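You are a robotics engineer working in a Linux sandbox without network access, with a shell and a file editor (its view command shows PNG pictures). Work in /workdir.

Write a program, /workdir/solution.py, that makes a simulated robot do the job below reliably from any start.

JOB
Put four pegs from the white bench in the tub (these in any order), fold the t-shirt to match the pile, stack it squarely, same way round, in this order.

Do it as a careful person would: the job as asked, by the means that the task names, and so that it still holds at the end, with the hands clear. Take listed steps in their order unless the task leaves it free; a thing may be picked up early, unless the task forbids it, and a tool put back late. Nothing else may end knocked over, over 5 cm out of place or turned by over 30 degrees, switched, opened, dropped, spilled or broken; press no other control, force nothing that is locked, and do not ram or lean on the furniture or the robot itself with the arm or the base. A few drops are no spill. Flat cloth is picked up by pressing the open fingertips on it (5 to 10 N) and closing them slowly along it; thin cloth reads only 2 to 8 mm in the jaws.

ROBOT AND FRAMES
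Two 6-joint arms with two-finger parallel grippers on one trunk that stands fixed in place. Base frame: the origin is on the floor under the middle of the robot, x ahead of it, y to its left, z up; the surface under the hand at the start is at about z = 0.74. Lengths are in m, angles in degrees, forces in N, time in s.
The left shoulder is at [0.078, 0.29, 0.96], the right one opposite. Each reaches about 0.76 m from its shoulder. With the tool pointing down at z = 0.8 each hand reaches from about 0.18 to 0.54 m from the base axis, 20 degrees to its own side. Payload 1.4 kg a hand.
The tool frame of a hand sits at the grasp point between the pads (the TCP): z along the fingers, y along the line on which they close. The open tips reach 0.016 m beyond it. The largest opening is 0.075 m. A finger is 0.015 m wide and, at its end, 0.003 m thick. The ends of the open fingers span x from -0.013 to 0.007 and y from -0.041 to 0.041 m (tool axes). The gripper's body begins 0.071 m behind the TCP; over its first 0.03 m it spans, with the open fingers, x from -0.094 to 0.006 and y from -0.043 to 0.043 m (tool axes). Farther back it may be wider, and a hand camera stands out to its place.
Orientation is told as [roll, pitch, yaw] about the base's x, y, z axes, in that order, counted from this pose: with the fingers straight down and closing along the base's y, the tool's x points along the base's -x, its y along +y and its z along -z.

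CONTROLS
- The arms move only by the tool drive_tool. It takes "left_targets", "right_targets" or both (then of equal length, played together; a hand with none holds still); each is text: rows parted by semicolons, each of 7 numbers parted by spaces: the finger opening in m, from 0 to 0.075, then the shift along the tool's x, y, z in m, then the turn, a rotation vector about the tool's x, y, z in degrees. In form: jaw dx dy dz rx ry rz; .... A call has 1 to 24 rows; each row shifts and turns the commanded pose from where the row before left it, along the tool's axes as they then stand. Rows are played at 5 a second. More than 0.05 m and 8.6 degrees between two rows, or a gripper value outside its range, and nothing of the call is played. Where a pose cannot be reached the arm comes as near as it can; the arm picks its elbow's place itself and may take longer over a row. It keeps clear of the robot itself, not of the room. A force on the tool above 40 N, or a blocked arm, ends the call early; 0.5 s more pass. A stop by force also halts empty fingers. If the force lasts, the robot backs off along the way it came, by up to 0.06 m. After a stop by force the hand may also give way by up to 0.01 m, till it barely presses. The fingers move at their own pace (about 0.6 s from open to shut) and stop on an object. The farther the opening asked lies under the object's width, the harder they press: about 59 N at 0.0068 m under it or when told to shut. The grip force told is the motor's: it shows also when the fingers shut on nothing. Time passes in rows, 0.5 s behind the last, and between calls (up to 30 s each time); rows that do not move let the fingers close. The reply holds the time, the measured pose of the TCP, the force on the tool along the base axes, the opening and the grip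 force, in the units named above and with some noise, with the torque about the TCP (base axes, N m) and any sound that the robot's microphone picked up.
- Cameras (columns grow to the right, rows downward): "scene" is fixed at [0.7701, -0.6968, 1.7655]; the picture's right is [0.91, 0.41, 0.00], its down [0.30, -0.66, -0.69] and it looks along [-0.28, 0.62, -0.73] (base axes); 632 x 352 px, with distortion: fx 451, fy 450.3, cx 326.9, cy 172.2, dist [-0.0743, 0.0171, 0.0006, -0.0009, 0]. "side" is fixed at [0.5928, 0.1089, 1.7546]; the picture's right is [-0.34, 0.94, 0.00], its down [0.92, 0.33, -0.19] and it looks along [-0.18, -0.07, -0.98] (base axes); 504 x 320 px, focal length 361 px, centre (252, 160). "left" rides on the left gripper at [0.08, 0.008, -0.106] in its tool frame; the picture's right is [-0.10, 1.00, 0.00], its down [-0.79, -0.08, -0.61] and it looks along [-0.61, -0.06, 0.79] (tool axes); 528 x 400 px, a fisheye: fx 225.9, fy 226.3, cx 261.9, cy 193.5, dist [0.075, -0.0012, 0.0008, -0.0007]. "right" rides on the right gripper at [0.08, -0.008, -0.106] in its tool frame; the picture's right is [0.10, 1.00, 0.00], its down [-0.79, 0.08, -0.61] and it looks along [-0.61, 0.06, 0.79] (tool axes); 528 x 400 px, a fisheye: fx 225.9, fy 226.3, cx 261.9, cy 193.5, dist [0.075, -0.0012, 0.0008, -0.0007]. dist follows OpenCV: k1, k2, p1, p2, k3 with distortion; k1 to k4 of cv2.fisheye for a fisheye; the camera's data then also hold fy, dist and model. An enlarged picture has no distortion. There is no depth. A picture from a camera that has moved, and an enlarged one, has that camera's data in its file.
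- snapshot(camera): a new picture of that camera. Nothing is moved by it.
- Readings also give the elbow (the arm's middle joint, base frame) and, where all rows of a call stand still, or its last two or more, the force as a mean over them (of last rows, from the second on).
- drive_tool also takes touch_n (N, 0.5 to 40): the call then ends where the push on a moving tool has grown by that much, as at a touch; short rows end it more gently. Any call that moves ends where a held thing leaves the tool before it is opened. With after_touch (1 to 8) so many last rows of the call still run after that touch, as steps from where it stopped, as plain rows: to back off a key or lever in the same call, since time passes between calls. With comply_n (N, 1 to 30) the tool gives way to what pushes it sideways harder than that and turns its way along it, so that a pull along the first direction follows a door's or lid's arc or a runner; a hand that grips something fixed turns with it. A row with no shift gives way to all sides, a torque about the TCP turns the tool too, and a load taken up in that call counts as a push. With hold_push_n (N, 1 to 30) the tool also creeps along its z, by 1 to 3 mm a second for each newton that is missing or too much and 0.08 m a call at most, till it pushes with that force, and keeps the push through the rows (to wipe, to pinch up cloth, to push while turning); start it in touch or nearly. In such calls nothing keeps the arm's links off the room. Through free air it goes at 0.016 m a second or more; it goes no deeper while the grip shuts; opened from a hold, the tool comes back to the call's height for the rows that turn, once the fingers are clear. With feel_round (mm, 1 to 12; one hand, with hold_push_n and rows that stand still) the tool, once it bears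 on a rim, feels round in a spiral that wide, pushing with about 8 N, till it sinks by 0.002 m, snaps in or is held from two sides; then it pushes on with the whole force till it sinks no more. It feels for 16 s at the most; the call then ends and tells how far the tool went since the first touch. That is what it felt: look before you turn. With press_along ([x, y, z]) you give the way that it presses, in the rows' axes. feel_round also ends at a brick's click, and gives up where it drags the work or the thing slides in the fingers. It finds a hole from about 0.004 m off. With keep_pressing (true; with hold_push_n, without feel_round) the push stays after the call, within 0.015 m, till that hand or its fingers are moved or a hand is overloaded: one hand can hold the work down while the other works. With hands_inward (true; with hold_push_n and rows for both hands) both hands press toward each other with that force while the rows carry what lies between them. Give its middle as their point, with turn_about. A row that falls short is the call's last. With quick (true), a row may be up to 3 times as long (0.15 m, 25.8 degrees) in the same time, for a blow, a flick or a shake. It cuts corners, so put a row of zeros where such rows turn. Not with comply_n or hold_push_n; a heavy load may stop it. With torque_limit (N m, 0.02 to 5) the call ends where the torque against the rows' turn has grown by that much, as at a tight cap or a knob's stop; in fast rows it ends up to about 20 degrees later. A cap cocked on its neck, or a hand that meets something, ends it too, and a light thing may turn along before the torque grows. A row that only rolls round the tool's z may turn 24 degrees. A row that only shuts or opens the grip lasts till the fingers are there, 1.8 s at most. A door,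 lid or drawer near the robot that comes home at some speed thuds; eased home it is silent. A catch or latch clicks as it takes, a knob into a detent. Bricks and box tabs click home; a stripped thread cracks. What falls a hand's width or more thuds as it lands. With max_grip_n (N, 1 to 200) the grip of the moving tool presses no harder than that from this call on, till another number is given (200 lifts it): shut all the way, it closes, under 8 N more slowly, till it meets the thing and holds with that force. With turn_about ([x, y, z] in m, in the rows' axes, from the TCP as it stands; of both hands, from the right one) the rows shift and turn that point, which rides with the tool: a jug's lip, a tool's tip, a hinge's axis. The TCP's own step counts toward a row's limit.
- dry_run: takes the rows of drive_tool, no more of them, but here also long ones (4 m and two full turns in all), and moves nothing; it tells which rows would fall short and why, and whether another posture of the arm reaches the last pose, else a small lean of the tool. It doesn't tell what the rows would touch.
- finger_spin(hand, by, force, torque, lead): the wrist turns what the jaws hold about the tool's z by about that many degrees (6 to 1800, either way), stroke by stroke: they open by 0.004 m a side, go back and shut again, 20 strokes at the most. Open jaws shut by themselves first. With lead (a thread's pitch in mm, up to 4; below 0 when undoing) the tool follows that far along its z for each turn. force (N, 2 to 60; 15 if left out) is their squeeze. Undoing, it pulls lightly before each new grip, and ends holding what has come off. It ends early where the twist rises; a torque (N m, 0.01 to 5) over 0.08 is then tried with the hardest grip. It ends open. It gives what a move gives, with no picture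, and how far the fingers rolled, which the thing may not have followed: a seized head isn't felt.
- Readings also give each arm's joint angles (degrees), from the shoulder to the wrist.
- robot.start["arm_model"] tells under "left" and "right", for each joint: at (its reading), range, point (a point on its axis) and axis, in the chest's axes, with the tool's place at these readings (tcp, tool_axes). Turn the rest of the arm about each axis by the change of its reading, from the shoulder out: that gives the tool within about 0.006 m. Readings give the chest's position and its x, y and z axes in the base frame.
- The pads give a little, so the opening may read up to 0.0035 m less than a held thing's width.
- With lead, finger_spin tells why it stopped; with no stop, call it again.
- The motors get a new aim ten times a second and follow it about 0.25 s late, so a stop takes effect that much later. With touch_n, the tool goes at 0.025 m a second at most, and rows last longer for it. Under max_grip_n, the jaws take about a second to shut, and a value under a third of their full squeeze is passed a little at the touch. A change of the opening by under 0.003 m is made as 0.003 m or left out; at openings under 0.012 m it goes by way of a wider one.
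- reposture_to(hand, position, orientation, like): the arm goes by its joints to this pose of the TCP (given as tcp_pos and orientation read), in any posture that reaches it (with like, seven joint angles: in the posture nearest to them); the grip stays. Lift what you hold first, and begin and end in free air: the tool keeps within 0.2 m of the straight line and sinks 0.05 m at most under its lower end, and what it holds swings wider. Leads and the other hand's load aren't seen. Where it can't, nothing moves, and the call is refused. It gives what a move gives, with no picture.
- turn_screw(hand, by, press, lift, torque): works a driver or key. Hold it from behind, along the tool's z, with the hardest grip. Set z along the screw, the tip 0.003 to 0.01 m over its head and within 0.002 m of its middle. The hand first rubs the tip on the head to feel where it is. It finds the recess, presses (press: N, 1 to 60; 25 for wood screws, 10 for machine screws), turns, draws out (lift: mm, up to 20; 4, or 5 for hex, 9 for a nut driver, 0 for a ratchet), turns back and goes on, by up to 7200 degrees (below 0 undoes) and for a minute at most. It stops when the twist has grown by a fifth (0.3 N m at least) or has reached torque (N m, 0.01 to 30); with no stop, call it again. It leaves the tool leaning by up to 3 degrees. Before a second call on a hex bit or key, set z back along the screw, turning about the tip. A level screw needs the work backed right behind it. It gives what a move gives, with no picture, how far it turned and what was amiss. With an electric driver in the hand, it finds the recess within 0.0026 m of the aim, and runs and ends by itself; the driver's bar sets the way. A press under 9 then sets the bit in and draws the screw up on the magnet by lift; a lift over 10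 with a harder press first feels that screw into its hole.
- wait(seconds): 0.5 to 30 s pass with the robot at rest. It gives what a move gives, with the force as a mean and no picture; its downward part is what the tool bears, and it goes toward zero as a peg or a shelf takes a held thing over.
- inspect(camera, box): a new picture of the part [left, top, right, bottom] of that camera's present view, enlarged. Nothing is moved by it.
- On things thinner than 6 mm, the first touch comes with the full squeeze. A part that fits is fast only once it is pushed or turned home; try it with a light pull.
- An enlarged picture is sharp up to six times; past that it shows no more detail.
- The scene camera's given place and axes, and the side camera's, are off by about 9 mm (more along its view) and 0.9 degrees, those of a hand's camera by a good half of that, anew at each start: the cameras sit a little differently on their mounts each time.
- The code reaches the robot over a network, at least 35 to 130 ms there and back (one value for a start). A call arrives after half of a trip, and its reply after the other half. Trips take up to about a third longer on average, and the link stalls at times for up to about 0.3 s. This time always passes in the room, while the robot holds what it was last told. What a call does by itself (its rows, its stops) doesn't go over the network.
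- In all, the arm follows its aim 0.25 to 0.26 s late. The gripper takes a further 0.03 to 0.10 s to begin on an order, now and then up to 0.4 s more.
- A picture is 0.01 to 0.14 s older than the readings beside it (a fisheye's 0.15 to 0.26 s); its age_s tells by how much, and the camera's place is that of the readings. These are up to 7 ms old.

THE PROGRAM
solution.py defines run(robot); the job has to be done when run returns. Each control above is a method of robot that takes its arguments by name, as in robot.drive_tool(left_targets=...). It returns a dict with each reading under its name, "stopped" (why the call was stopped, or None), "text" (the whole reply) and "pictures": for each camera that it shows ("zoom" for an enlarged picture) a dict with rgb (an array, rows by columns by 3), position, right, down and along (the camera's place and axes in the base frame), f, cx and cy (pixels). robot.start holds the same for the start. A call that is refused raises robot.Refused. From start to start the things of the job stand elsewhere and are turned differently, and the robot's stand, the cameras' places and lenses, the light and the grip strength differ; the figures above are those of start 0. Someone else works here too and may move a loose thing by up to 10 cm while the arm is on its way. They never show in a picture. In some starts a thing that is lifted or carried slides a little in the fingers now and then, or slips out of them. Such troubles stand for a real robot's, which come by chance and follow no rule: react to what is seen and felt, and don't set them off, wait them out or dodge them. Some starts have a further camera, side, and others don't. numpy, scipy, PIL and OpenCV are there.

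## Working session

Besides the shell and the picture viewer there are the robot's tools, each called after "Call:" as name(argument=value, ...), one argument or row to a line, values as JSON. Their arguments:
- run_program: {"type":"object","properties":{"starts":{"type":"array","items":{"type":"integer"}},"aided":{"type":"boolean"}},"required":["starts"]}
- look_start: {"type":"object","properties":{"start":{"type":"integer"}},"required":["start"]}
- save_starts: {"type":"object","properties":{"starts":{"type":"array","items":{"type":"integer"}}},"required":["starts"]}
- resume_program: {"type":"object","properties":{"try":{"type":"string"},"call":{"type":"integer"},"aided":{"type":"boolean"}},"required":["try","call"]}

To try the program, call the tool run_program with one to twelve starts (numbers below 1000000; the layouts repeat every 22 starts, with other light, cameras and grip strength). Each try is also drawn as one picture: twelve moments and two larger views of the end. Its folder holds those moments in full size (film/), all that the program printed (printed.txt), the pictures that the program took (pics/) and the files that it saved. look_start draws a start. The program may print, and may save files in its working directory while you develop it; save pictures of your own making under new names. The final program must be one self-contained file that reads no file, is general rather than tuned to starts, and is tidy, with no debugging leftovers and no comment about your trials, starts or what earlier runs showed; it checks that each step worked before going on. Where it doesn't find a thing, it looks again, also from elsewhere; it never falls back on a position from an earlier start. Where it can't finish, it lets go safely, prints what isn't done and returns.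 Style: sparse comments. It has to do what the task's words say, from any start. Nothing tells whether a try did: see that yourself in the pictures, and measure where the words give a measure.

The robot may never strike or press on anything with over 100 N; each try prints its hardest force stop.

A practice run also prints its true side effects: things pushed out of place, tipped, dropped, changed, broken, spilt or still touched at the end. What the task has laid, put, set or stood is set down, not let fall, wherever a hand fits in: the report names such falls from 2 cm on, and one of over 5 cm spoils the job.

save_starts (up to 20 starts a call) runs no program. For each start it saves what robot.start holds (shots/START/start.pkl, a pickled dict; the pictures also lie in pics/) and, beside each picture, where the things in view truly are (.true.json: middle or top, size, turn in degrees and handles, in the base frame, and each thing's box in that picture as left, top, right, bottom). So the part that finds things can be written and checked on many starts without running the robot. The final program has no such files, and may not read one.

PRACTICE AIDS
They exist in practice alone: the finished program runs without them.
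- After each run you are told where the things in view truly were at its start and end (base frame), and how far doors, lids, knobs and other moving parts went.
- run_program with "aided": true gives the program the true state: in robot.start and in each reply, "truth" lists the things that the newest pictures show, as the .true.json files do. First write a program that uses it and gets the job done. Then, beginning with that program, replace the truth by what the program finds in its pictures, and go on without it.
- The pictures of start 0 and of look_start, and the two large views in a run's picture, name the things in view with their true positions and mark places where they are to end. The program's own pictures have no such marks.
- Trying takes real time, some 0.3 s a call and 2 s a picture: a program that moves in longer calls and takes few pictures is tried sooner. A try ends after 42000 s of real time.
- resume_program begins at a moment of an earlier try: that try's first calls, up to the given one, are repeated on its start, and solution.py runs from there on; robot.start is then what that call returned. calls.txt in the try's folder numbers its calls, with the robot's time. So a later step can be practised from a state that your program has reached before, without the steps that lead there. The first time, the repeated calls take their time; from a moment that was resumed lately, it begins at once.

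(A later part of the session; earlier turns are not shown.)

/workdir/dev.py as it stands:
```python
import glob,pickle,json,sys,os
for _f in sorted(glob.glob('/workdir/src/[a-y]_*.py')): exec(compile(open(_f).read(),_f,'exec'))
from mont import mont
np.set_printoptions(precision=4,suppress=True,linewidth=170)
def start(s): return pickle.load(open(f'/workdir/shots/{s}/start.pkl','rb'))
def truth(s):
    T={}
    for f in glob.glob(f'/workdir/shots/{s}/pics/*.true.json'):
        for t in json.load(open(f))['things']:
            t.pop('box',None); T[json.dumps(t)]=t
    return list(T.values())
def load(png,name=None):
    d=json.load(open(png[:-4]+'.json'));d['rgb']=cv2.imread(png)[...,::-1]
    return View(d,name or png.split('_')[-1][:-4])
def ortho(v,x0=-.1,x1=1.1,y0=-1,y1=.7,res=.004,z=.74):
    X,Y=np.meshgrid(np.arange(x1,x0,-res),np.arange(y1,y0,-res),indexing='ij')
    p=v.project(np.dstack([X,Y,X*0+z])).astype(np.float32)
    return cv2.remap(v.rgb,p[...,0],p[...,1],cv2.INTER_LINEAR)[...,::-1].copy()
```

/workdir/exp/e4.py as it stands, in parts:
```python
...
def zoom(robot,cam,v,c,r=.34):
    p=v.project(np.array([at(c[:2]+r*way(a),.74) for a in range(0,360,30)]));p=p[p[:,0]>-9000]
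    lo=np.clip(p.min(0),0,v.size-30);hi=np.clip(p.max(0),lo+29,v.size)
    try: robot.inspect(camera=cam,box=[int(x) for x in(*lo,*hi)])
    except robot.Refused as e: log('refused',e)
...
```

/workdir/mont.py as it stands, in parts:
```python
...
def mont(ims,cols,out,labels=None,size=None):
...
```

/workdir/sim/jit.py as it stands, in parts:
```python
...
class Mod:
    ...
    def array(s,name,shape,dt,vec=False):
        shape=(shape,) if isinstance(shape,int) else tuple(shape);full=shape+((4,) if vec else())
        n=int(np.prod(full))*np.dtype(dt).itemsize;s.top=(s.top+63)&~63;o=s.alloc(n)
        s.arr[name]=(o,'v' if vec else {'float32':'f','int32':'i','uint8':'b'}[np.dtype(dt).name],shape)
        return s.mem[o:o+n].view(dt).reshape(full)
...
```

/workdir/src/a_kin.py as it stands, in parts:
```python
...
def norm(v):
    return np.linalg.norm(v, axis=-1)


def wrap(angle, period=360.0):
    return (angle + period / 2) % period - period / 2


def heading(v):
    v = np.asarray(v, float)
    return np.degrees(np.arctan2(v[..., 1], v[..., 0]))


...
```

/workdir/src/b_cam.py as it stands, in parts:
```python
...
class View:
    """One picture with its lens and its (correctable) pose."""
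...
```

```bash
cd /workdir && cat exp/e4.py; cat sim/t2.py sim/t5.py sim/t6.py; cat tmp/ft.py; ls v | head -100
```

```text
PARK=[40,-28,56,81,84,98]
def join(*parts):
    return {h:sum((p[h] for p in parts),[]) for h in parts[0]}
def ends(p): return {h:r[-1][:2] for h,r in p.items()}
def park(b,hands=HANDS,begin=None): return b.swing({h:(*b.arm[h].forward(PARK),.06) for h in hands},begin=begin)
def pegs_truth(b):
    tub=things('peg tub')[0]; tp=np.array(tub['top'])
    for k,p in enumerate(things('peg')):
        c=np.array(p['centre']); h='left'; arm=b.arm[h]
        out=arm.bearing(c); yaw=out+wrap(p['yaw']-out,180)
        g=b.leaning(h,at(c,.76),yaw)
        g=(g[0]+UP*abs(g[1][2,1])*.02,g[1])
        up=b.leaning(h,at(c,.84),yaw)
        a=b.swing({h:(*up,.045)},.7); a=join(a,b.route({h:[g,g,(*g,0)]},begin=ends(a))); b.play(a); w=b.width(h)
        tq=tp[:2]-.015*way(arm.bearing(tp))+way(arm.bearing(tp)+90)*.012*(k-1.5)
        t=b.leaning(h,at(tq,.785),room=1); tu=b.leaning(h,at(tq,.85),room=1)
        b.go({h:[up,tu,t,t,(*t,.03),tu]},.3,60); log('peg',c,w)
RES=.004
GX,GY=np.meshgrid(np.arange(.05,.95,RES),np.arange(-.8,.6,RES),indexing='ij')
def teal_mask(v,off):
    p=v.project(np.dstack([GX+off[0],GY+off[1],GX*0+.747])).astype(np.float32)
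    im=cv2.remap(v.rgb,p[...,0],p[...,1],cv2.INTER_LINEAR).astype(float)
    c=im[50:150,120:280].reshape(-1,3);c=c[c.sum(1)>=np.percentile(c.sum(1),70)];n=im/np.median(c,0)
    return n,(n[...,1]>1.35*n[...,0]+.01)&(n[...,2]>1.25*n[...,0])&(n[...,1]>.75*n[...,2])
def outline(v,off):
    n,m=teal_mask(v,off)
    m=ndimage.binary_fill_holes(ndimage.binary_closing(m,iterations=2));m=ndimage.binary_opening(m)
    lab,k=ndimage.label(m);c=shirt()['centre'];d=np.hypot(GX-c[0],GY-c[1])+(lab==0)*9
    m=(lab==lab.flat[np.argmin(d)])&(d<.4)
    ct=max(cv2.findContours(m.astype(np.uint8),cv2.RETR_EXTERNAL,cv2.CHAIN_APPROX_NONE)[0],key=len)[:,0]
    return np.c_[GX[ct[:,1],0],GY[0,ct[:,0]]],np.c_[GX[m],GY[m]]
def zoom(robot,cam,v,c,r=.34):
    p=v.project(np.array([at(c[:2]+r*way(a),.74) for a in range(0,360,30)]));p=p[p[:,0]>-9000]
    lo=np.clip(p.min(0),0,v.size-30);hi=np.clip(p.max(0),lo+29,v.size)
    try: robot.inspect(camera=cam,box=[int(x) for x in(*lo,*hi)])
    except robot.Refused as e: log('refused',e)
def look(b,off):
    r=b.robot;V={c:View(r.snapshot(camera=c)['pictures'][c],c) for c in('left','right','scene','side')}
    t=shirt();c=np.array(t['centre']);O=outline(V['side'],off);logshirt('look')
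    for cam in V: zoom(r,cam,V[cam],c,norm(O[0]-c[:2]).max()+.04)
    return t,O
def pinches(b,h,xy,closing,want):
    arm=b.arm[h];out=[]
    for dev in range(-75,91,15):
        for half in(0,180):
            yaw=want+wrap(closing-90+dev+half-want)
            if abs(yaw-want)>85: continue
            for lean in sorted(range(-40,41,5),key=abs):
                ax=facing(yaw,lean);pos=at(xy,BENCH+.002)-ax[:,2]*TIP+UP*.008*abs(np.sin(np.radians(lean)))
                q,room=arm.solve(pos,ax);q2,room2=arm.solve(pos+UP*.07,ax)
                if min(room,room2)>4 and min(q[2],q2[2],arm.solve(pos-UP*.013,ax)[0][2])>26:
                    out.append((abs(dev)+.7*abs(lean)+.1*abs(yaw-want),yaw,pos,ax,arm.balls(q,.06),lean,dev));break
    return sorted(out,key=lambda c:c[0])
def apart(A,B): return (norm(A[:,None,:3]-B[None,:,:3])-A[:,None,3]-B[None,:,3]).min()
def plan_pair(b,pts,O,inset):
    G=[]
    for p in pts:
        e=O[0][np.argmin(norm(O[0]-p))];e=e if norm(e-p)<.03 else p
        near=O[1][norm(O[1]-e)<.06];inw=unit(near.mean(0)-e+.02*(O[1].mean(0)-e));G.append((e+inw*inset,heading(inw)))
    best=None
    for g in(G,G[::-1]):
        rot=wrap(heading(g[0][0]-g[1][0])-90)
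        if abs(rot)>115: continue
        C=[pinches(b,h,*k,rot-SIGN[h]*15) for h,k in zip(HANDS,g)]
        for l in C[0]:
            for r in C[1]:
                c=l[0]+r[0]+abs(rot)*.5
                if (best is None or c<best[0]) and apart(l[4],r[4])>.012: best=(c,rot,{'left':l,'right':r})
    return best
def held(b,x,z,span,yaw,y0=0): return {h:[b.leaning(h,[x,y0+SIGN[h]*span/2,z],yaw[h])] for h in HANDS}
def fling(b,plan,near,jaw,nclose,dynamic,guess):
    _,rot,C=plan
    log('plan',round(rot),[(C[h][2],round(C[h][1]),C[h][5],C[h][6]) for h in HANDS])
    P=lambda dz,j:{h:[(C[h][2]+UP*dz,C[h][3],j)] for h in HANDS}
    a=b.swing({h:v[0] for h,v in P(.07,jaw).items()})
    a=join(a,P(.05,jaw),P(.02,jaw),P(0,jaw),P(-.011,jaw),P(-.012,jaw),*[P(-.012+.0002*(k+1),jaw*(1-(k+1)/nclose)) for k in range(nclose)])
    if not b.play(a): b.go(join(P(.02,jaw),P(-.01,jaw),P(-.01,0)))
    log('pinched',[(b.pose(h)[0][2],b.force(h)[2],b.width(h),b.now[h+'_grasp_force']) for h in HANDS])
    yaw={h:C[h][1]-rot for h in HANDS};mid=(C['left'][2]+C['right'][2])/2;span=norm(C['left'][2]-C['right'][2]);sp=max(span,guess,.2)
    st=P(.05,0)
    for s in(.25,.5,.75,1):
        m=mid+(np.array([.5,0,1.2])-mid)*s;r=rot*(1-s);d=span+(sp-span)*s
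        st=join(st,{h:[b.leaning(h,m+at(way(90+r),0)*SIGN[h]*d/2,yaw[h]+r)] for h in HANDS})
    b.go(st,.4,80)
    if min(b.width(h) for h in HANDS)>.0012:
        for k in range(8):
            ten=(b.force('right')[1]-b.force('left')[1])/2;ms=b.pose('left')[0][1]-b.pose('right')[0][1]
            log('stretch',sp,ms,ten,[b.width(h) for h in HANDS])
            if ten>5.5 or sp>.6: break
            sp+=.03; b.go(held(b,.5,1.2,sp,yaw))
        sp=ms-.012
    shot(b.robot,'scene','left');logshirt('hang')
    t=shirt();L=.42 if t is None else np.clip(2.1*(1.2-t['centre'][2]),.25,.44)
    xe=near+.06;xf=min(xe+L+.03,.66)
    if dynamic:
        a=b.route(held(b,.36,1.2,sp,yaw),.4,100);a=join(a,b.route(held(b,xf,.8+L,sp,yaw),.72,125,ends(a)))
    else: a=b.route(held(b,xf,.78+L,sp,yaw),.3,60)
    st=join(*[held(b,xf+(xe+.03-xf)*s,.78+L*(1-s),sp,yaw) for s in(.33,.66,1)])
    a=join(a,b.route(st,.53 if dynamic else .35,100,ends(a)))
    e=held(b,xe,.763,sp,yaw);a=join(a,b.route(join(e,e),.2,100,ends(a)))
    e={h:[(*v[0],jaw),(v[0][0]+UP*.03,v[0][1]),(v[0][0]+UP*.09,v[0][1])] for h,v in e.items()};a=join(a,e)
    a=join(a,b.route(held(b,max(xe,.32),1.0,max(sp,.36),{h:-SIGN[h]*40 for h in HANDS}),.5,100,ends(a)))
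    b.play(a); b.play(park(b))
def quad(O):
    H=cv2.convexHull(O.astype(np.float32))[:,0].astype(float);H=list(H)
    while len(H)>4:
        A=np.array(H);u,w=np.roll(A,1,0)-A,np.roll(A,-1,0)-A;H.pop(int(np.argmin(np.abs(u[:,0]*w[:,1]-u[:,1]*w[:,0]))))
    return np.array(H)
def run(robot):
    robot=Spy(robot); b=Body(robot)
    sid=which(robot); var=VAR[sid]; log('start',sid,var)
    near={2:.2,6:.26,12:.29,15:.27,17:.26,19:.21,11:.2}[sid%22]
    b.play(park(b))
    V={c:View(robot.snapshot(camera=c)['pictures'][c],c) for c in('left','right','scene','side')}
    n,_=teal_mask(V['side'],(0,0));red=(n[...,0]>1.7*n[...,1])&(n[...,0]>1.6*n[...,2]);off=[]
    for p in things('peg'):
        m=red&(np.hypot(GX-p['centre'][0],GY-p['centre'][1])<.058)
        if m.sum()>20: off.append([GX[m].mean()-p['centre'][0],GY[m].mean()-p['centre'][1]])
    off=np.median(off,0);log('off',off)
    pegs_truth(b); b.play(park(b))
    for it in range(6):
        t,O=look(b,off);oc=np.array(t['own_corners'])[:,:2]
        if it==5 or time.time()-_T0>2500: break
        depth=np.array([norm(O[0]-p).min() for p in oc]);cand=[]
        if var['truth']:
            if it==0: cand.append((oc[2:],.36))
            if depth[:2].max()<.03: cand.append((oc[:2],.24))
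            if it>0 and depth[2:].max()<.02: cand.append((oc[2:]*.65+.35*np.array(t['neck'][:2]),.2))
            cand.append((oc[:2],.2))
        Q=quad(O[0]);pairs=[(i,(i+1)%4) for i in range(4)]
        if it==0 and not var['truth']: cand+=[(Q[[i,i+2]],.2) for i in sorted((0,1),key=lambda i:-abs(Q[i,1]-Q[i+2,1]))]
        pairs.sort(key=lambda p:(Q[list(p),0].max()<near+.13)*1-norm(Q[p[0]]-Q[p[1]]))
        cand+=[(Q[list(p)],.2) for p in pairs]
        for pts,guess in cand:
            plan=plan_pair(b,pts,O,var['inset'])
            if plan: break
            log('no plan',pts.tolist())
        else: break
        log('pick',np.round(pts,3).tolist(),depth)
        try: fling(b,plan,near,var['jaw'],var['nclose'],var['dyn'],guess)
        except Exception:
            log(traceback.format_exc()); b.grip({h:.06 for h in HANDS}); b.play(park(b))
VAR={s:dict(truth=k<8,dyn=k%2,jaw=(.06,.045)[k//2%2],inset=(.02,.018)[k//2%2],nclose=(4,2,4)[k//4]) for k,s in enumerate([2,6,12,15,17,19,11,100,257,1001,9999,999999])}
from bot import *
def pinch(r,P,jaw=.04):
    g=lambda z,j:{h:(at(p,z),facing(a),j) for h,(p,a) in P.items()}
    r.move(g(.85,jaw),.3);r.move({},.5);r.move(g(.75,jaw),.3);r.move({},.5);r.move(g(.755,0),.8)
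def path(r,P,secs):
    n=len(next(iter(P.values())))
    for i in range(n): r.move({h:(np.array(p[i][:3]),r.cmd[h][1] if len(p[i])<4 else facing(p[i][3])) for h,p in P.items()},secs/n)
def let(r):
    r.move({},.4);H=[h for h in HANDS if r.pin[h]];r.move({h:(*r.cmd[h][:2],.04) for h in H},.4);r.move({h:(r.cmd[h][0]+UP*.3,r.cmd[h][1]) for h in H},1)
def arc(a,b,hgt,z=.775,n=12):
    s=np.linspace(0,np.pi,n+1)[1:];k=(1-np.cos(s))/2;return np.c_[a+(b-a)*k[:,None],.758+(z-.758)*k+hgt*np.sin(s)]
if __name__=='__main__':
    r=Rig();r.c.flat((.55,0),90,-1);r.move({},.5);r.snap();F=Frame((.55,.23),-90)
    for sg in(-1,1):
        A={'left':F.world([.105,sg*.225]),'right':F.world([.45,sg*.167])}
        pinch(r,{'left':(A['left'],-sg*32),'right':(A['right'],sg*45)})
        B={'left':F.world([.105,sg*(.215-.225+.012)]),'right':F.world([.45,sg*(.215-.167+.012)])}
        path(r,{h:arc(A[h],B[h],.3*norm(A[h]-B[h])) for h in A},2);r.snap();let(r);r.snap()
    np.save('/workdir/tmp/strip.npy',r.c.X[:,:3]);X=r.c.X[:,:3].copy()
    for hg in(.06,.11,.17):
        r.c.place(X);a=F.world([.03,0]);pinch(r,{'right':(a,0)});P=arc(a,F.world([.44,0]),hg)
        path(r,{'right':P[:7]},1.7);r.snap(tilt=70);path(r,{'right':P[7:]},1.3);let(r);r.snap(str(hg));print(r.score(Frame(F.world([.345,0]),-90)))
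        np.save('/workdir/tmp/packet%d.npy'%(hg*100),r.c.X[:,:3])
    r.show(cols=5)
from t2 import *
def strip(r,F,su=.245):
    for sg in(-1,1):
        A={'left':F.world([.118,sg*su]),'right':F.world([.45,sg*.167])}
        pinch(r,{'left':(A['left'],-sg*60),'right':(A['right'],sg*45)})
        B={'left':F.world([.118,sg*(.215-su+.045)]),'right':F.world([.45,sg*(.215-.167+.04)])}
        path(r,{h:arc(A[h],B[h],.35*norm(A[h]-B[h])) for h in A},2);let(r)
def job(a):
    c,soft,mu=a
    r=Rig(soft=soft,c=c,mu=mu,pile=((.55,-.42),0));r.c.flat((.55,0),90,-1);r.move({},.5);F=Frame((.55,.23),-90);out=[]
    def snap(l,y=-.11,w=.17):
        im=r.c.picture(.002,(.38,.72,y-w,y+w));out.append((im,l))
        if y<-.3: cv2.rectangle(im,(31,24),(139,146),(0,0,255))
    strip(r,F);snap('%s'%(a,),.08);X=r.c.X[:,:3].copy();best=(0,0)
    for u,d0,hg,T in[(.075,.055,.1,1.2)]:
        r.c.place(X);U={'right':-u,'left':u}
        pinch(r,{h:(F.world([d0,u]),0) for h,u in U.items()})
        path(r,{h:arc(F.world([d0,u]),F.world([.475-d0,u]),hg,.785) for h,u in U.items()},T);let(r);snap('%s %s %s'%(d0,hg,T));s=r.score(Frame(F.world([.345,0]),-90))
        if s['fill']>best[0]: best=(s['fill'],r.c.X[:,:3].copy())
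    G=lambda x,y,z,yaw,w=.078:{h:[*(np.array([x,y])+way(yaw+90)*SIGN[h]*w),z,yaw+90] for h in HANDS}
    def go(L,T): path(r,{h:[g[h] for g in L] for h in HANDS},T)
    r.c.place(best[1]);r.depth=8;pinch(r,{h:(F.world([.41,u]),0) for h,u in U.items()})
    go([G(.55,-.14,.88,-90),G(.55,-.05,1.02,-90),G(.5,-.25,1.02,-45),G(.44,-.42,1.02,0),G(.44,-.42,1.0,0),G(.52,-.42,.94,0),G(.59,-.42,.87,0),G(.62,-.42,.81,0)],7);let(r);snap('II',-.42)
    r.c.place(X);pinch(r,{h:(F.world([.055,u]),0) for h,u in U.items()})
    go([G(.55,.1,.95,-90),G(.55,-.15,1.23,-90),G(.6,-.3,1.23,-45),G(.67,-.42,1.23,0),G(.66,-.42,1.2,0),G(.56,-.42,1.11,0),G(.45,-.42,.99,0),G(.52,-.42,.94,0),G(.59,-.42,.87,0),G(.62,-.42,.82,0)],9);let(r);snap('IV',-.42)
    return out
if __name__=='__main__':
    from multiprocessing import Pool
    R=sum(Pool(2).map(job,[(.016,.02,.5),(.016,.006,.5),(.021,.01,.5),(.019,.01,.9)]),[]);mont([x[0] for x in R],8,'/workdir/v/a.png',[x[1] for x in R])
from t5 import *
def job(a):
    c,soft,mu=a
    r=Rig(soft=soft,c=c,mu=mu,pile=((.55,-.42),0));r.c.flat((.55,0),90,-1);r.move({},.5);F=Frame((.55,.23),-90);out=[]
    def snap(l,y=-.11,w=.17):
        im=r.c.picture(.002,(.38,.72,y-w,y+w));out.append((im,l))
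        if y<-.3: cv2.rectangle(im,(31,24),(139,146),(0,0,255))
    strip(r,F);U={'right':-.078,'left':.078}
    pinch(r,{h:(F.world([.04,u]),0) for h,u in U.items()})
    path(r,{h:arc(F.world([.04,u]),F.world([.45,u]),.13,.785) for h,u in U.items()},2);let(r);snap(str(a));X=r.c.X[:,:3].copy()
    G=lambda x,y,z,yaw,w=.082:{h:[*(np.array([x,y])+way(yaw+90)*SIGN[h]*w),z,yaw+90+SIGN[h]*ang] for h in HANDS}
    def go(L,T): path(r,{h:[g[h] for g in L] for h in HANDS},T)
    d=np.percentile(F.local(X)[:,0],3)
    for depth,ang in[(8,-45),(2,-45),(8,-90),(4,0)]:
        r.c.place(X);r.depth=depth;pinch(r,{h:(F.world([d+.017,u*1.1]),SIGN[h]*ang) for h,u in U.items()},.05)
        go([G(.55,-.05,.88,-90),G(.55,-.18,1.04,-90),G(.6,-.3,1.04,-45),G(.68,-.42,1.04,0),G(.67,-.42,1.01,0),G(.6,-.42,.94,0),G(.52,-.42,.87,0),G(.455,-.42,.81,0)],7);let(r);snap('%d %d'%(depth,ang),-.42)
    r=Rig(soft=soft,c=c,mu=mu);r.c.flat((.53,0),0);pinch(r,{h:((.31,SIGN[h]*.167),SIGN[h]*45) for h in HANDS});ang=45
    H=lambda x,z:{h:[x,SIGN[h]*.16,z] for h in HANDS};go([H(.4,1),H(.42,1.25),H(.42,1.25)],3);X=r.c.X.copy();V=r.c.V.copy();import copy;st=copy.deepcopy((r.cmd,r.p,r.f));o=[]
    for T,T2,xf in[(1.2,1.6,.69),(.6,1.2,.69),(.4,1.,.69),(.4,1.,.62),(.6,1.6,.69)]:
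        r.c.X[:]=X;r.c.V[:]=V;r.c.m.set(fresh=-99);r.cmd,r.p,r.f=copy.deepcopy(st);go([H(xf,1.22)],T);go([H(.33,.77)],T2);r.move({},.6);o.append((round(r.point(0,0)[0],2).item(),round(float(r.c.X[:,0].min()),2)))
        if xf>.65 and T<1: out.append((r.c.picture(.004,(.2,.88,-.34,.34)),'%s %s'%(T,T2)))
    print(a,o)
    return out
from multiprocessing import Pool
R=sum(Pool(2).map(job,[(.016,.02,.5),(.016,.006,.5),(.021,.01,.5),(.019,.01,.9)]),[]);mont([x[0] for x in R],8,'/workdir/v/a.png',[x[1] for x in R])
import sys,os;sys.path.insert(0,'/workdir/sim');os.chdir('/workdir/tmp')
from bot import *
G={};exec(compile(open('../solution.py').read(),'/workdir/solution.py','exec'),G)
b=Bot(16);b.c.flat((1.,0),0);b.start['truth']=[dict(name='peg tub',top=[.57,.369,.744],yaw=-135)];b.dry_run=lambda **k:dict(text='')
if os.path.exists('log.txt'): os.remove('log.txt')
G['run'](b);print(b.issues);os.system('cut -c1-150 log.txt')
a.png
b.png
cal.pkl
scene0.png
scene12.png
side0.png
side12.png
```

View /workdir/start0/pics/000_scene.png

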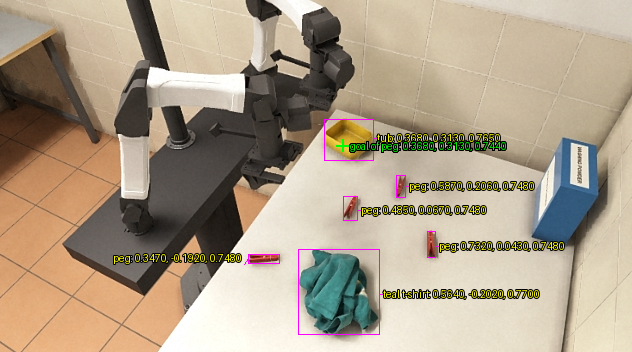

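```bash
cd /workdir && cat mont.py && ls runs/008_start2 runs/008_start2/pics | head -60 && cat > tmp/v1.py <<'E'
exec(open('/workdir/dev.py').read())
ims=[];lab=[]
for d in sorted(glob.glob('/workdir/runs/008_*')):
    Z=sorted(glob.glob(d+'/pics/*zoom.png'))[3::4]
    for k,z in enumerate(Z):
        ims.append(ortho(load(z),.15,.9,-.42,.38,.004));lab.append(d.split('start')[1]+'/%d'%k)
mont(ims,9,'/workdir/v/a.png',lab);print(len(ims))
E
python3 tmp/v1.py
```

```text
import cv2,numpy as np
def mont(ims,cols,out,labels=None,size=None):
    if size: ims=[cv2.resize(i,size,interpolation=cv2.INTER_AREA) for i in ims]
    h=max(i.shape[0] for i in ims);w=max(i.shape[1] for i in ims)
    rows=(len(ims)+cols-1)//cols
    M=np.zeros((rows*h,cols*w,3),np.uint8)
    for k,i in enumerate(ims):
        if i.ndim==2: i=np.dstack([i]*3)
        r,c=divmod(k,cols);M[r*h:r*h+i.shape[0],c*w:c*w+i.shape[1]]=i
        if labels: cv2.putText(M,str(labels[k]),(c*w+4,r*h+18),0,.6,(255,0,255),2)
    cv2.imwrite(out,M)
runs/008_start2:
calls.txt
film
film.png
log.txt
pics
printed.txt
solution.py

runs/008_start2/pics:
000_left.json
000_left.png
000_right.json
000_right.png
000_scene.json
000_scene.png
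000_side.json
000_side.png
002_left.json
002_left.png
003_right.json
003_right.png
004_scene.json
004_scene.png
005_side.json
005_side.png
019_left.json
019_left.png
020_right.json
020_right.png
021_scene.json
021_scene.png
022_side.json
022_side.png
023_zoom.json
023_zoom.png
024_zoom.json
024_zoom.png
025_zoom.json
025_zoom.png
026_zoom.json
026_zoom.png
033_scene.json
033_scene.png
034_left.json
034_left.png
038_left.json
038_left.png
039_right.json
039_right.png
040_scene.json
040_scene.png
041_side.json
041_side.png
042_zoom.json
042_zoom.png
043_zoom.json
043_zoom.png
044_zoom.json
044_zoom.png
46
```

View /workdir/v/a.png

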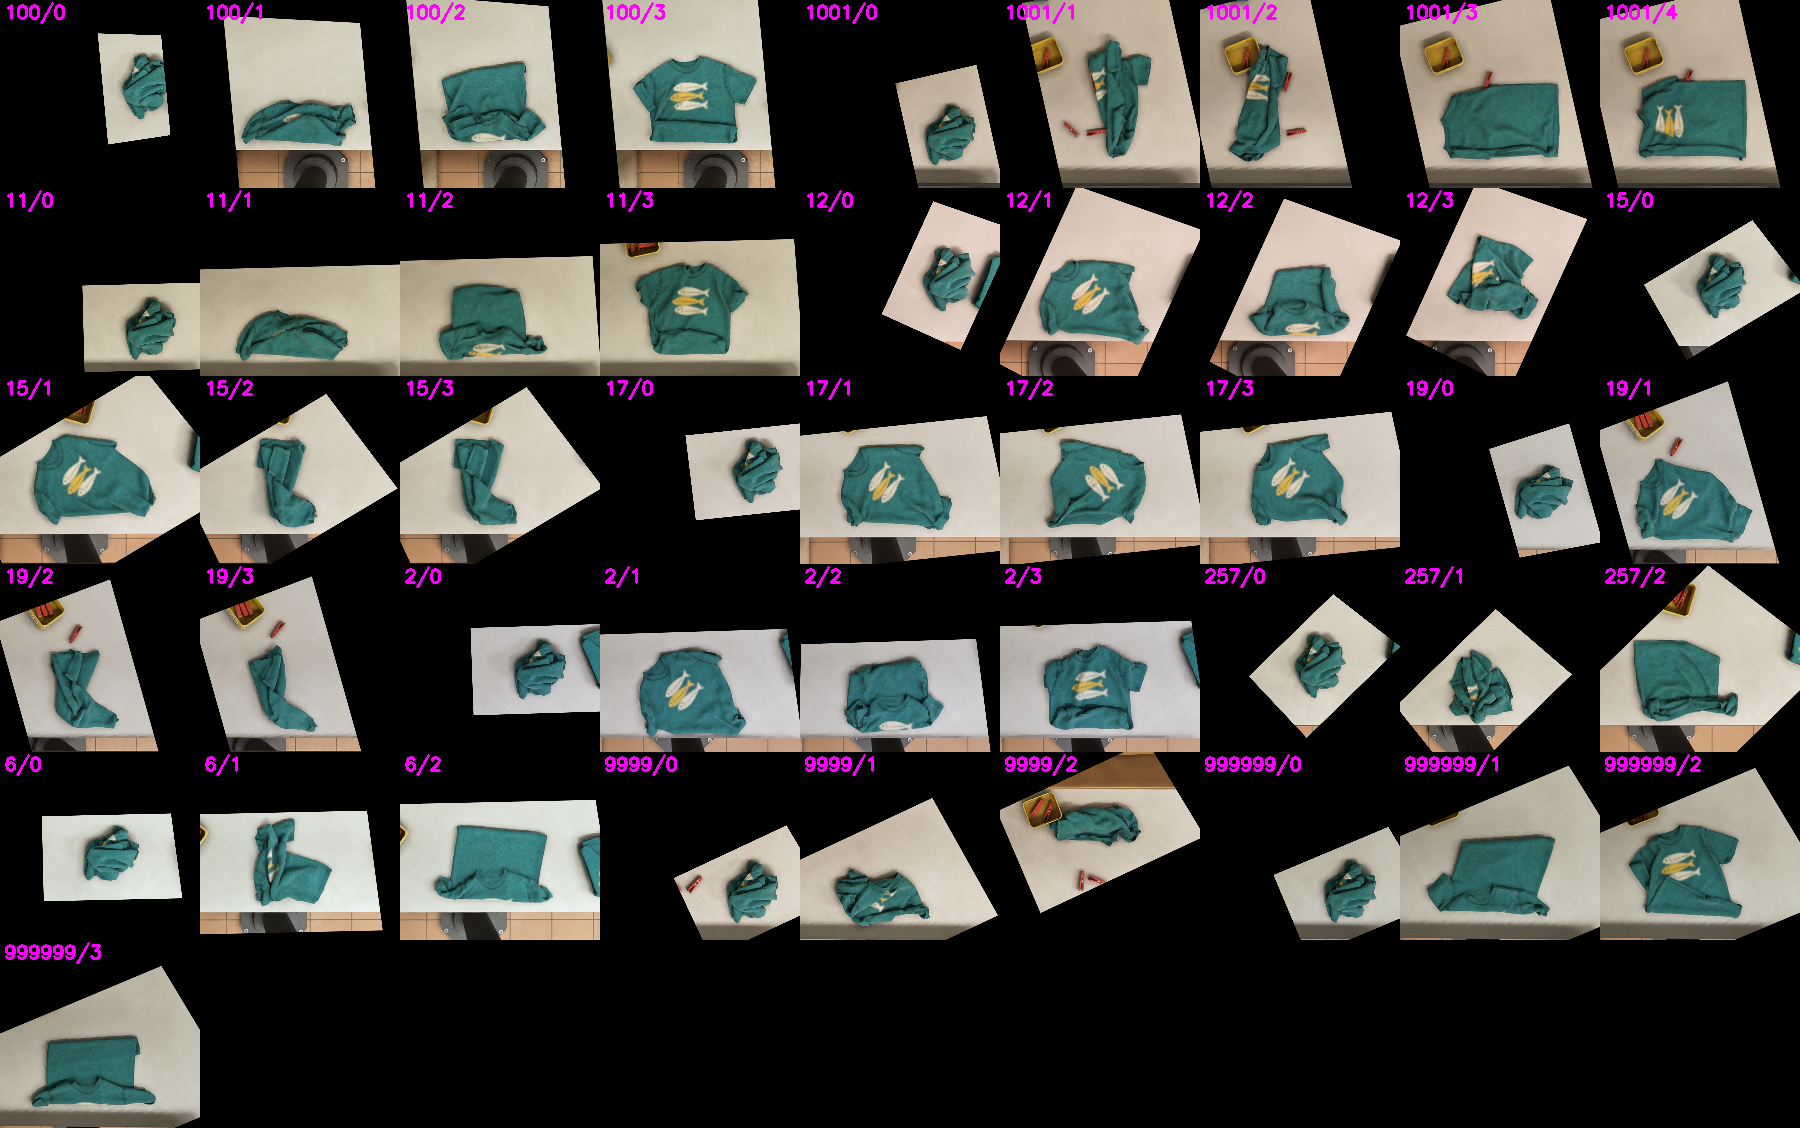

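```bash
cd /workdir && cat runs/*/log.txt | grep -E '  >|STOP' | sed 's/^\[[^]]*\]//' | sed 's/[0-9]\+\(\.[0-9]\+\)\?/N/g' | cut -c1-260 | sort | uniq -c | sort -rn | head -24; cat exp/e3.py exp/cal2.py; cat > tmp/v1.py <<'E'
exec(open('/workdir/dev.py').read())
B={'L':np.array([.06,.3]),'R':np.array([.06,-.3])}
for s in range(22):
    T=truth(s);o=[]
    for t in T:
        if t['name'] in('peg','peg tub'):
            c=np.array(t.get('centre',t.get('top')))[:2];h=min(B,key=lambda h:norm(c-B[h]));d=norm(c-B[h])
            o.append('%s%s%.2f/%d'%('T' if 'tub' in t['name'] else '',h,d,wrap(t['yaw']-heading(c-B[h]),180))+('(%.2f,%.2f)'%tuple(c) if d<.28 or c[1]>.42 else ''))
    print(s,*sorted(set(o)))
print(truth(0))
E
python3 tmp/v1.py
```

```text
    116    > stops so far: N, the hardest at N N
     38    > stops so far: N
      8  STOP ['left hand out of reach, approached as far as the arm can: row N (row N: the arm would meet the other arm; short by N m and N degrees)']
      8    > left hand out of reach, approached as far as the arm can: row N (row N: the arm would meet the other arm; short by N m and N degrees)
      4    > the right forearm leant on something, up to N N
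      3  STOP ['stopped in row N (right hand): the force on the tool passed its limit at N N (the readings are from after the stop); the commanded pose is now the measured one']
      3    > the left forearm leant on something, up to N N
      3    > stopped in row N (right hand): the force on the tool passed its limit at N N (the readings are from after the stop); the commanded pose is now the me
      2  STOP ['stopped in row N (left hand): the held thing left the tool; the commanded pose is now the measured one']
      2  STOP ['stopped in row N (left hand): the force on the tool passed its limit at N N (the readings are from after the stop); the commanded pose is now the measured one']
      2  STOP ['stopped in row N (left hand): the arm was blocked; the commanded pose is now the measured one']
      2  STOP ['left hand out of reach, approached as far as the arm can: row N (row N: joint N at its end (N is at the shoulder); short by N m and N degrees)']
      2    > stopped in row N (right hand): the arm was blocked (forearm on the other arm); the commanded pose is now the measured one
      2    > stopped in row N (left hand): the held thing left the tool; the commanded pose is now the measured one
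      2    > stopped in row N (left hand): the force on the tool passed its limit at N N (the readings are from after the stop); the commanded pose is now the me
      2    > stopped in row N (left hand): the arm was blocked; the commanded pose is now the measured one
      2    > right hand out of reach, approached as far as the arm can: row N (row N: the arm would meet the other arm; short by N m and N degrees)
      2    > left hand out of reach, approached as far as the arm can: row N (row N: joint N at its end (N is at the shoulder); short by N m and N degrees)
      1  STOP ['stopped in row N (right hand): the arm was blocked; the commanded pose is now the measured one']
      1  STOP ['stopped in row N (right hand): the arm was blocked (forearm on the other arm); the commanded pose is now the measured one']
      1  STOP ['right hand out of reach, approached as far as the arm can: row N (row N: the arm would meet the other arm; short by N m and N degrees)']
      1  STOP ['right hand out of reach, approached as far as the arm can: row N (row N: the arm would meet the other arm; short by N m and N degrees)', 'stopped in row N (right hand): the arm was blocked (forearm on the other arm); the commanded pose is now the measu
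      1  STOP ["right hand out of reach, approached as far as the arm can: row N (row N: the arm can't take that pose from this posture; short by N m and N degrees)"]
      1    > stopped in row N (right hand): the arm was blocked; the commanded pose is now the measured one
def run(robot):
    robot=Spy(robot); b=Body(robot); rec=[]
    P=np.array([p['centre'] for p in things('peg')])
    park={h:b.leaning(h,[.25,SIGN[h]*.3,1.1]) for h in HANDS}
    rng=np.random.default_rng(0)
    def pic(h):
        r=robot.snapshot(camera=h); rec.append((h,{k:v for k,v in b.now.items() if k not in('pictures','truth')},r['pictures'][h]))
    b.go({h:[park[h]] for h in HANDS},.4,80); pic('left'); pic('right')
    shot(robot,'side','scene')
    c=P.mean(0)
    for h in HANDS:
        n=0
        for k in range(200):
            pos=np.array([rng.uniform(.25,.55),rng.uniform(-.05,.3) if h=='left' else rng.uniform(-.3,.05),rng.uniform(.9,1.15)])
            if norm(pos[:2]-b.arm[h].base)<.25: continue
            yaw=heading(c-pos)+rng.uniform(-30,30)
            if abs(wrap(yaw-b.arm[h].bearing(pos)))>80: continue
            try: g=b.leaning(h,pos,yaw)
            except Failure: continue
            L=(P-g[0])@g[1]-[.08,0,-.106]; a=np.degrees(np.arctan2(-L[:,0],L[:,2]))
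            if ((a>-6)&(a<38)).sum()<3: continue
            b.go({h:[g,g]},.4,70); pic(h); n+=1
            if n==9: break
        b.go({h:[park[h]]*2},.4,80); pic(h)
    pickle.dump((P,robot.start['arm_model'],rec),open('rec.pkl','wb'))
    log('done')
exec(open('/workdir/dev.py').read())
D=pickle.load(open('v/cal.pkl','rb'))
def err(o,x):
    com=o['PT'][5]; g=np.array([0,0,-1.])
    tau=np.array([np.cross(com-p,g)@a for p,a in zip(o['PT'],o['AX'])])
    dq=x[:6]+np.r_[0,x[12:15],0,0]*tau
    w=dq@o['AX']; t=np.radians(dq)@np.cross(o['AX'],o['tp']-o['PT'])
    return w,t
def res(x,obs,sig):
    out=[]
    for o in obs:
        w,t=err(o,x);Q=turn(w)
        pos=o['tp']+t+Q@(o['pos']-o['tp']+o['R']@x[9:12]);r=o['r']@(Q@turn(o['R']@x[6:9])).T
        out.append((unit(o['X']-pos)-r).ravel()/.004)
    return np.r_[np.concatenate(out),x/sig]
for name,sig in [('joints+mount',np.r_[[3]*6,[.4]*3,[.003]*3,[1e-4]*3]),('mount only',np.r_[[1e-4]*6,[4]*3,[.01]*3,[1e-4]*3]),('all',np.r_[[1]*6,[4]*3,[.01]*3,[2]*3])]:
  print(name);X=[];RM=[]
  for s,h,obs in D:
    o=optimize.least_squares(res,np.zeros(15),args=(obs,sig),loss='soft_l1',x_scale=sig)
    r=norm(o.fun[:-15].reshape(-1,3))*.004;RM.append(np.degrees(np.median(r)))
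    X.append(o.x*np.r_[[1]*9,[1000]*3,1,1,1])
    if name=='all' and h=='left': print(s,h,len(r),RM[-1].round(2),X[-1].round(1),(np.mean([err(k,o.x)[1] for k in obs],0)*1000).round(0))
  X=np.array(X);print('rms',np.median(RM),'\nmeanL',X[::2].mean(0).round(1),'\nmeanR',X[1::2].mean(0).round(1),'\nstd',X.std(0).round(1))
0 L0.48/-57 L0.54/-71 L0.72/-50 R0.31/8 TL0.31/-17
1 L0.28/-66(0.29,0.46) L0.40/62 L0.48/-51 L0.63/23 TL0.56/-20
2 L0.30/-1 L0.37/85 L0.51/-84 L0.55/2 TL0.67/-51
3 L0.36/-88 L0.48/-12 L0.55/-27 L0.62/-2 TR0.74/1
4 L0.27/79(0.33,0.33) L0.44/-5 L0.61/83 R0.67/37 TL0.30/-47
5 L0.16/-8(0.22,0.29) L0.51/27 L0.61/-39 R0.67/44 TL0.32/-46
6 L0.34/52(0.34,0.49) L0.35/-50 L0.50/-63 L0.69/-37 TL0.51/-50(0.56,0.43)
7 L0.25/-17(0.22,0.11) L0.28/-35(0.30,0.16) R0.21/47(0.22,-0.15) R0.38/-17 TL0.62/-49
8 L0.28/48(0.33,0.36) L0.42/-73 L0.43/54 R0.57/83 TL0.61/57
9 L0.35/40 L0.38/20 L0.42/52 L0.53/-65 TR0.67/73
10 L0.42/21 L0.51/-15 L0.53/83 L0.64/-17 TL0.35/21
11 L0.18/-28(0.24,0.30) L0.38/76 L0.43/2 L0.58/35 TL0.63/-59
12 L0.40/-25 L0.41/-2 L0.52/55 R0.42/30 TL0.62/-72
13 L0.15/-60(0.18,0.21) L0.43/61 L0.64/58 R0.26/74(0.22,-0.09) TL0.42/21
14 L0.21/22(0.26,0.26) L0.33/33 L0.45/18 L0.68/-82 TR0.65/32
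15 L0.39/80 L0.40/-14 L0.51/-9 L0.54/-52 TL0.74/1
16 L0.32/-49(0.35,0.43) L0.33/39 L0.55/-46 L0.67/-26 TL0.51/37
17 L0.29/-22 L0.34/59 L0.50/78 R0.38/-47 TL0.70/38
18 L0.17/-14(0.23,0.31) L0.71/50 R0.29/-53 R0.41/51 TL0.65/19
19 L0.30/-49 L0.41/43 L0.43/-44 L0.59/8 TL0.66/45
20 L0.28/50(0.34,0.29) L0.48/-60 L0.61/-2 R0.35/-63 TL0.73/-68
21 L0.28/47(0.26,0.50) L0.42/-33 L0.46/9(0.46,0.54) L0.50/4 TL0.73/45(0.77,0.45)
[{'name': 'peg', 'centre': [0.587, 0.206, 0.748], 'size': [0.078, 0.018, 0.016], 'yaw': 98.0, 'tilt': 0, 'foot_top_z': [0.74, 0.756]}, {'name': 'peg tub', 'top': [0.368, 0.313, 0.744], 'size': [0.124, 0.104], 'yaw': 165.0}, {'name': 'peg', 'centre': [0.347, -0.192, 0.748], 'size': [0.078, 0.018, 0.016], 'yaw': -151.0, 'tilt': 0, 'foot_top_z': [0.74, 0.756]}, {'name': 'peg', 'centre': [0.732, 0.043, 0.748], 'size': [0.078, 0.018, 0.016], 'yaw': -71.0, 'tilt': 0, 'foot_top_z': [0.74, 0.756]}, {'name': 'peg', 'centre': [0.485, 0.067, 0.748], 'size': [0.078, 0.018, 0.016], 'yaw': -86.0, 'tilt': 0, 'foot_top_z': [0.74, 0.756]}, {'name': 'teal t-shirt', 'centre': [0.564, -0.202, 0.77], 'corners': [[0.681, -0.218, 0.746], [0.546, -0.102, 0.749], [0.455, -0.124, 0.755], [0.572, -0.307, 0.753]], 'top_z': 0.828, 'own_corners': [[0.483, -0.195, 0.742], [0.557, -0.232, 0.745], [0.566, -0.288, 0.741], [0.494, -0.123, 0.741]], 'lies_open': 0.18, 'neck': [0.665, -0.209, 0.749]}, {'name': 'tub', 'centre': [0.368, 0.313, 0.765], 'size': [0.13, 0.11, 0.05], 'yaw': 165.0, 'tilt': 0, 'foot_top_z': [0.74, 0.79]}]
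```

```bash
cd /workdir && cat > tmp/v1.py <<'E'
exec(open('/workdir/dev.py').read())
ims=[];lab=[]
for s in (3,12345,18,7,13,21):
    S=start(s)
    for c in('side','scene'):
        im=ortho(View(S['pictures'][c],c),-.2,1.1,-.9,.7,.005)
        P=lambda x,y:(int((.7-y)/.005),int((1.1-x)/.005))
        for y in(.3,-.3): cv2.circle(im,P(.06,y),int(.66/.005),(255,0,0))
        ims.append(im);lab.append(s)
mont(ims,4,'/workdir/v/a.png',lab)
E
python3 tmp/v1.py
```

```text
(no output)
```

View /workdir/v/a.png

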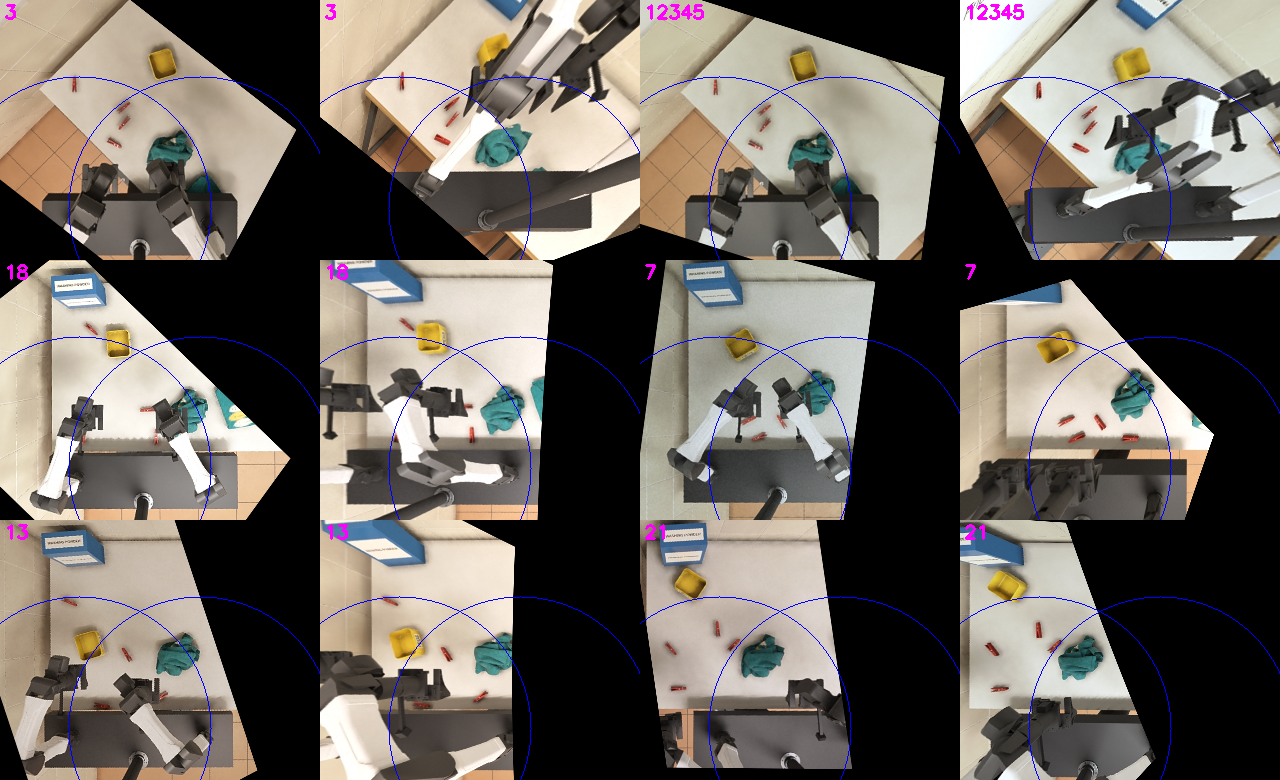

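```bash
cd /workdir && ls runs/010_start16/pics | grep png | tr '\n' ' '; cat > tmp/v1.py <<'E'
exec(open('/workdir/dev.py').read())
F=['runs/008_start2/pics/002_left.png','runs/008_start2/pics/003_right.png']+sorted(glob.glob('runs/008_start100/pics/*_left.png'))[-1:]+sorted(glob.glob('runs/008_start100/pics/*_right.png'))[-1:]+sorted(glob.glob('runs/010_start16/pics/*_right.png'))[1:3]
mont([cv2.imread(f) for f in F],3,'/workdir/v/a.png')
E
python3 tmp/v1.py
```

```text
000_left.png 000_right.png 000_scene.png 000_side.png 003_right.png 004_side.png 010_right.png 014_right.png 015_side.png 021_right.png 024_right.png 025_side.png 026_right.png 033_right.png 034_scene.png 035_left.png 
```

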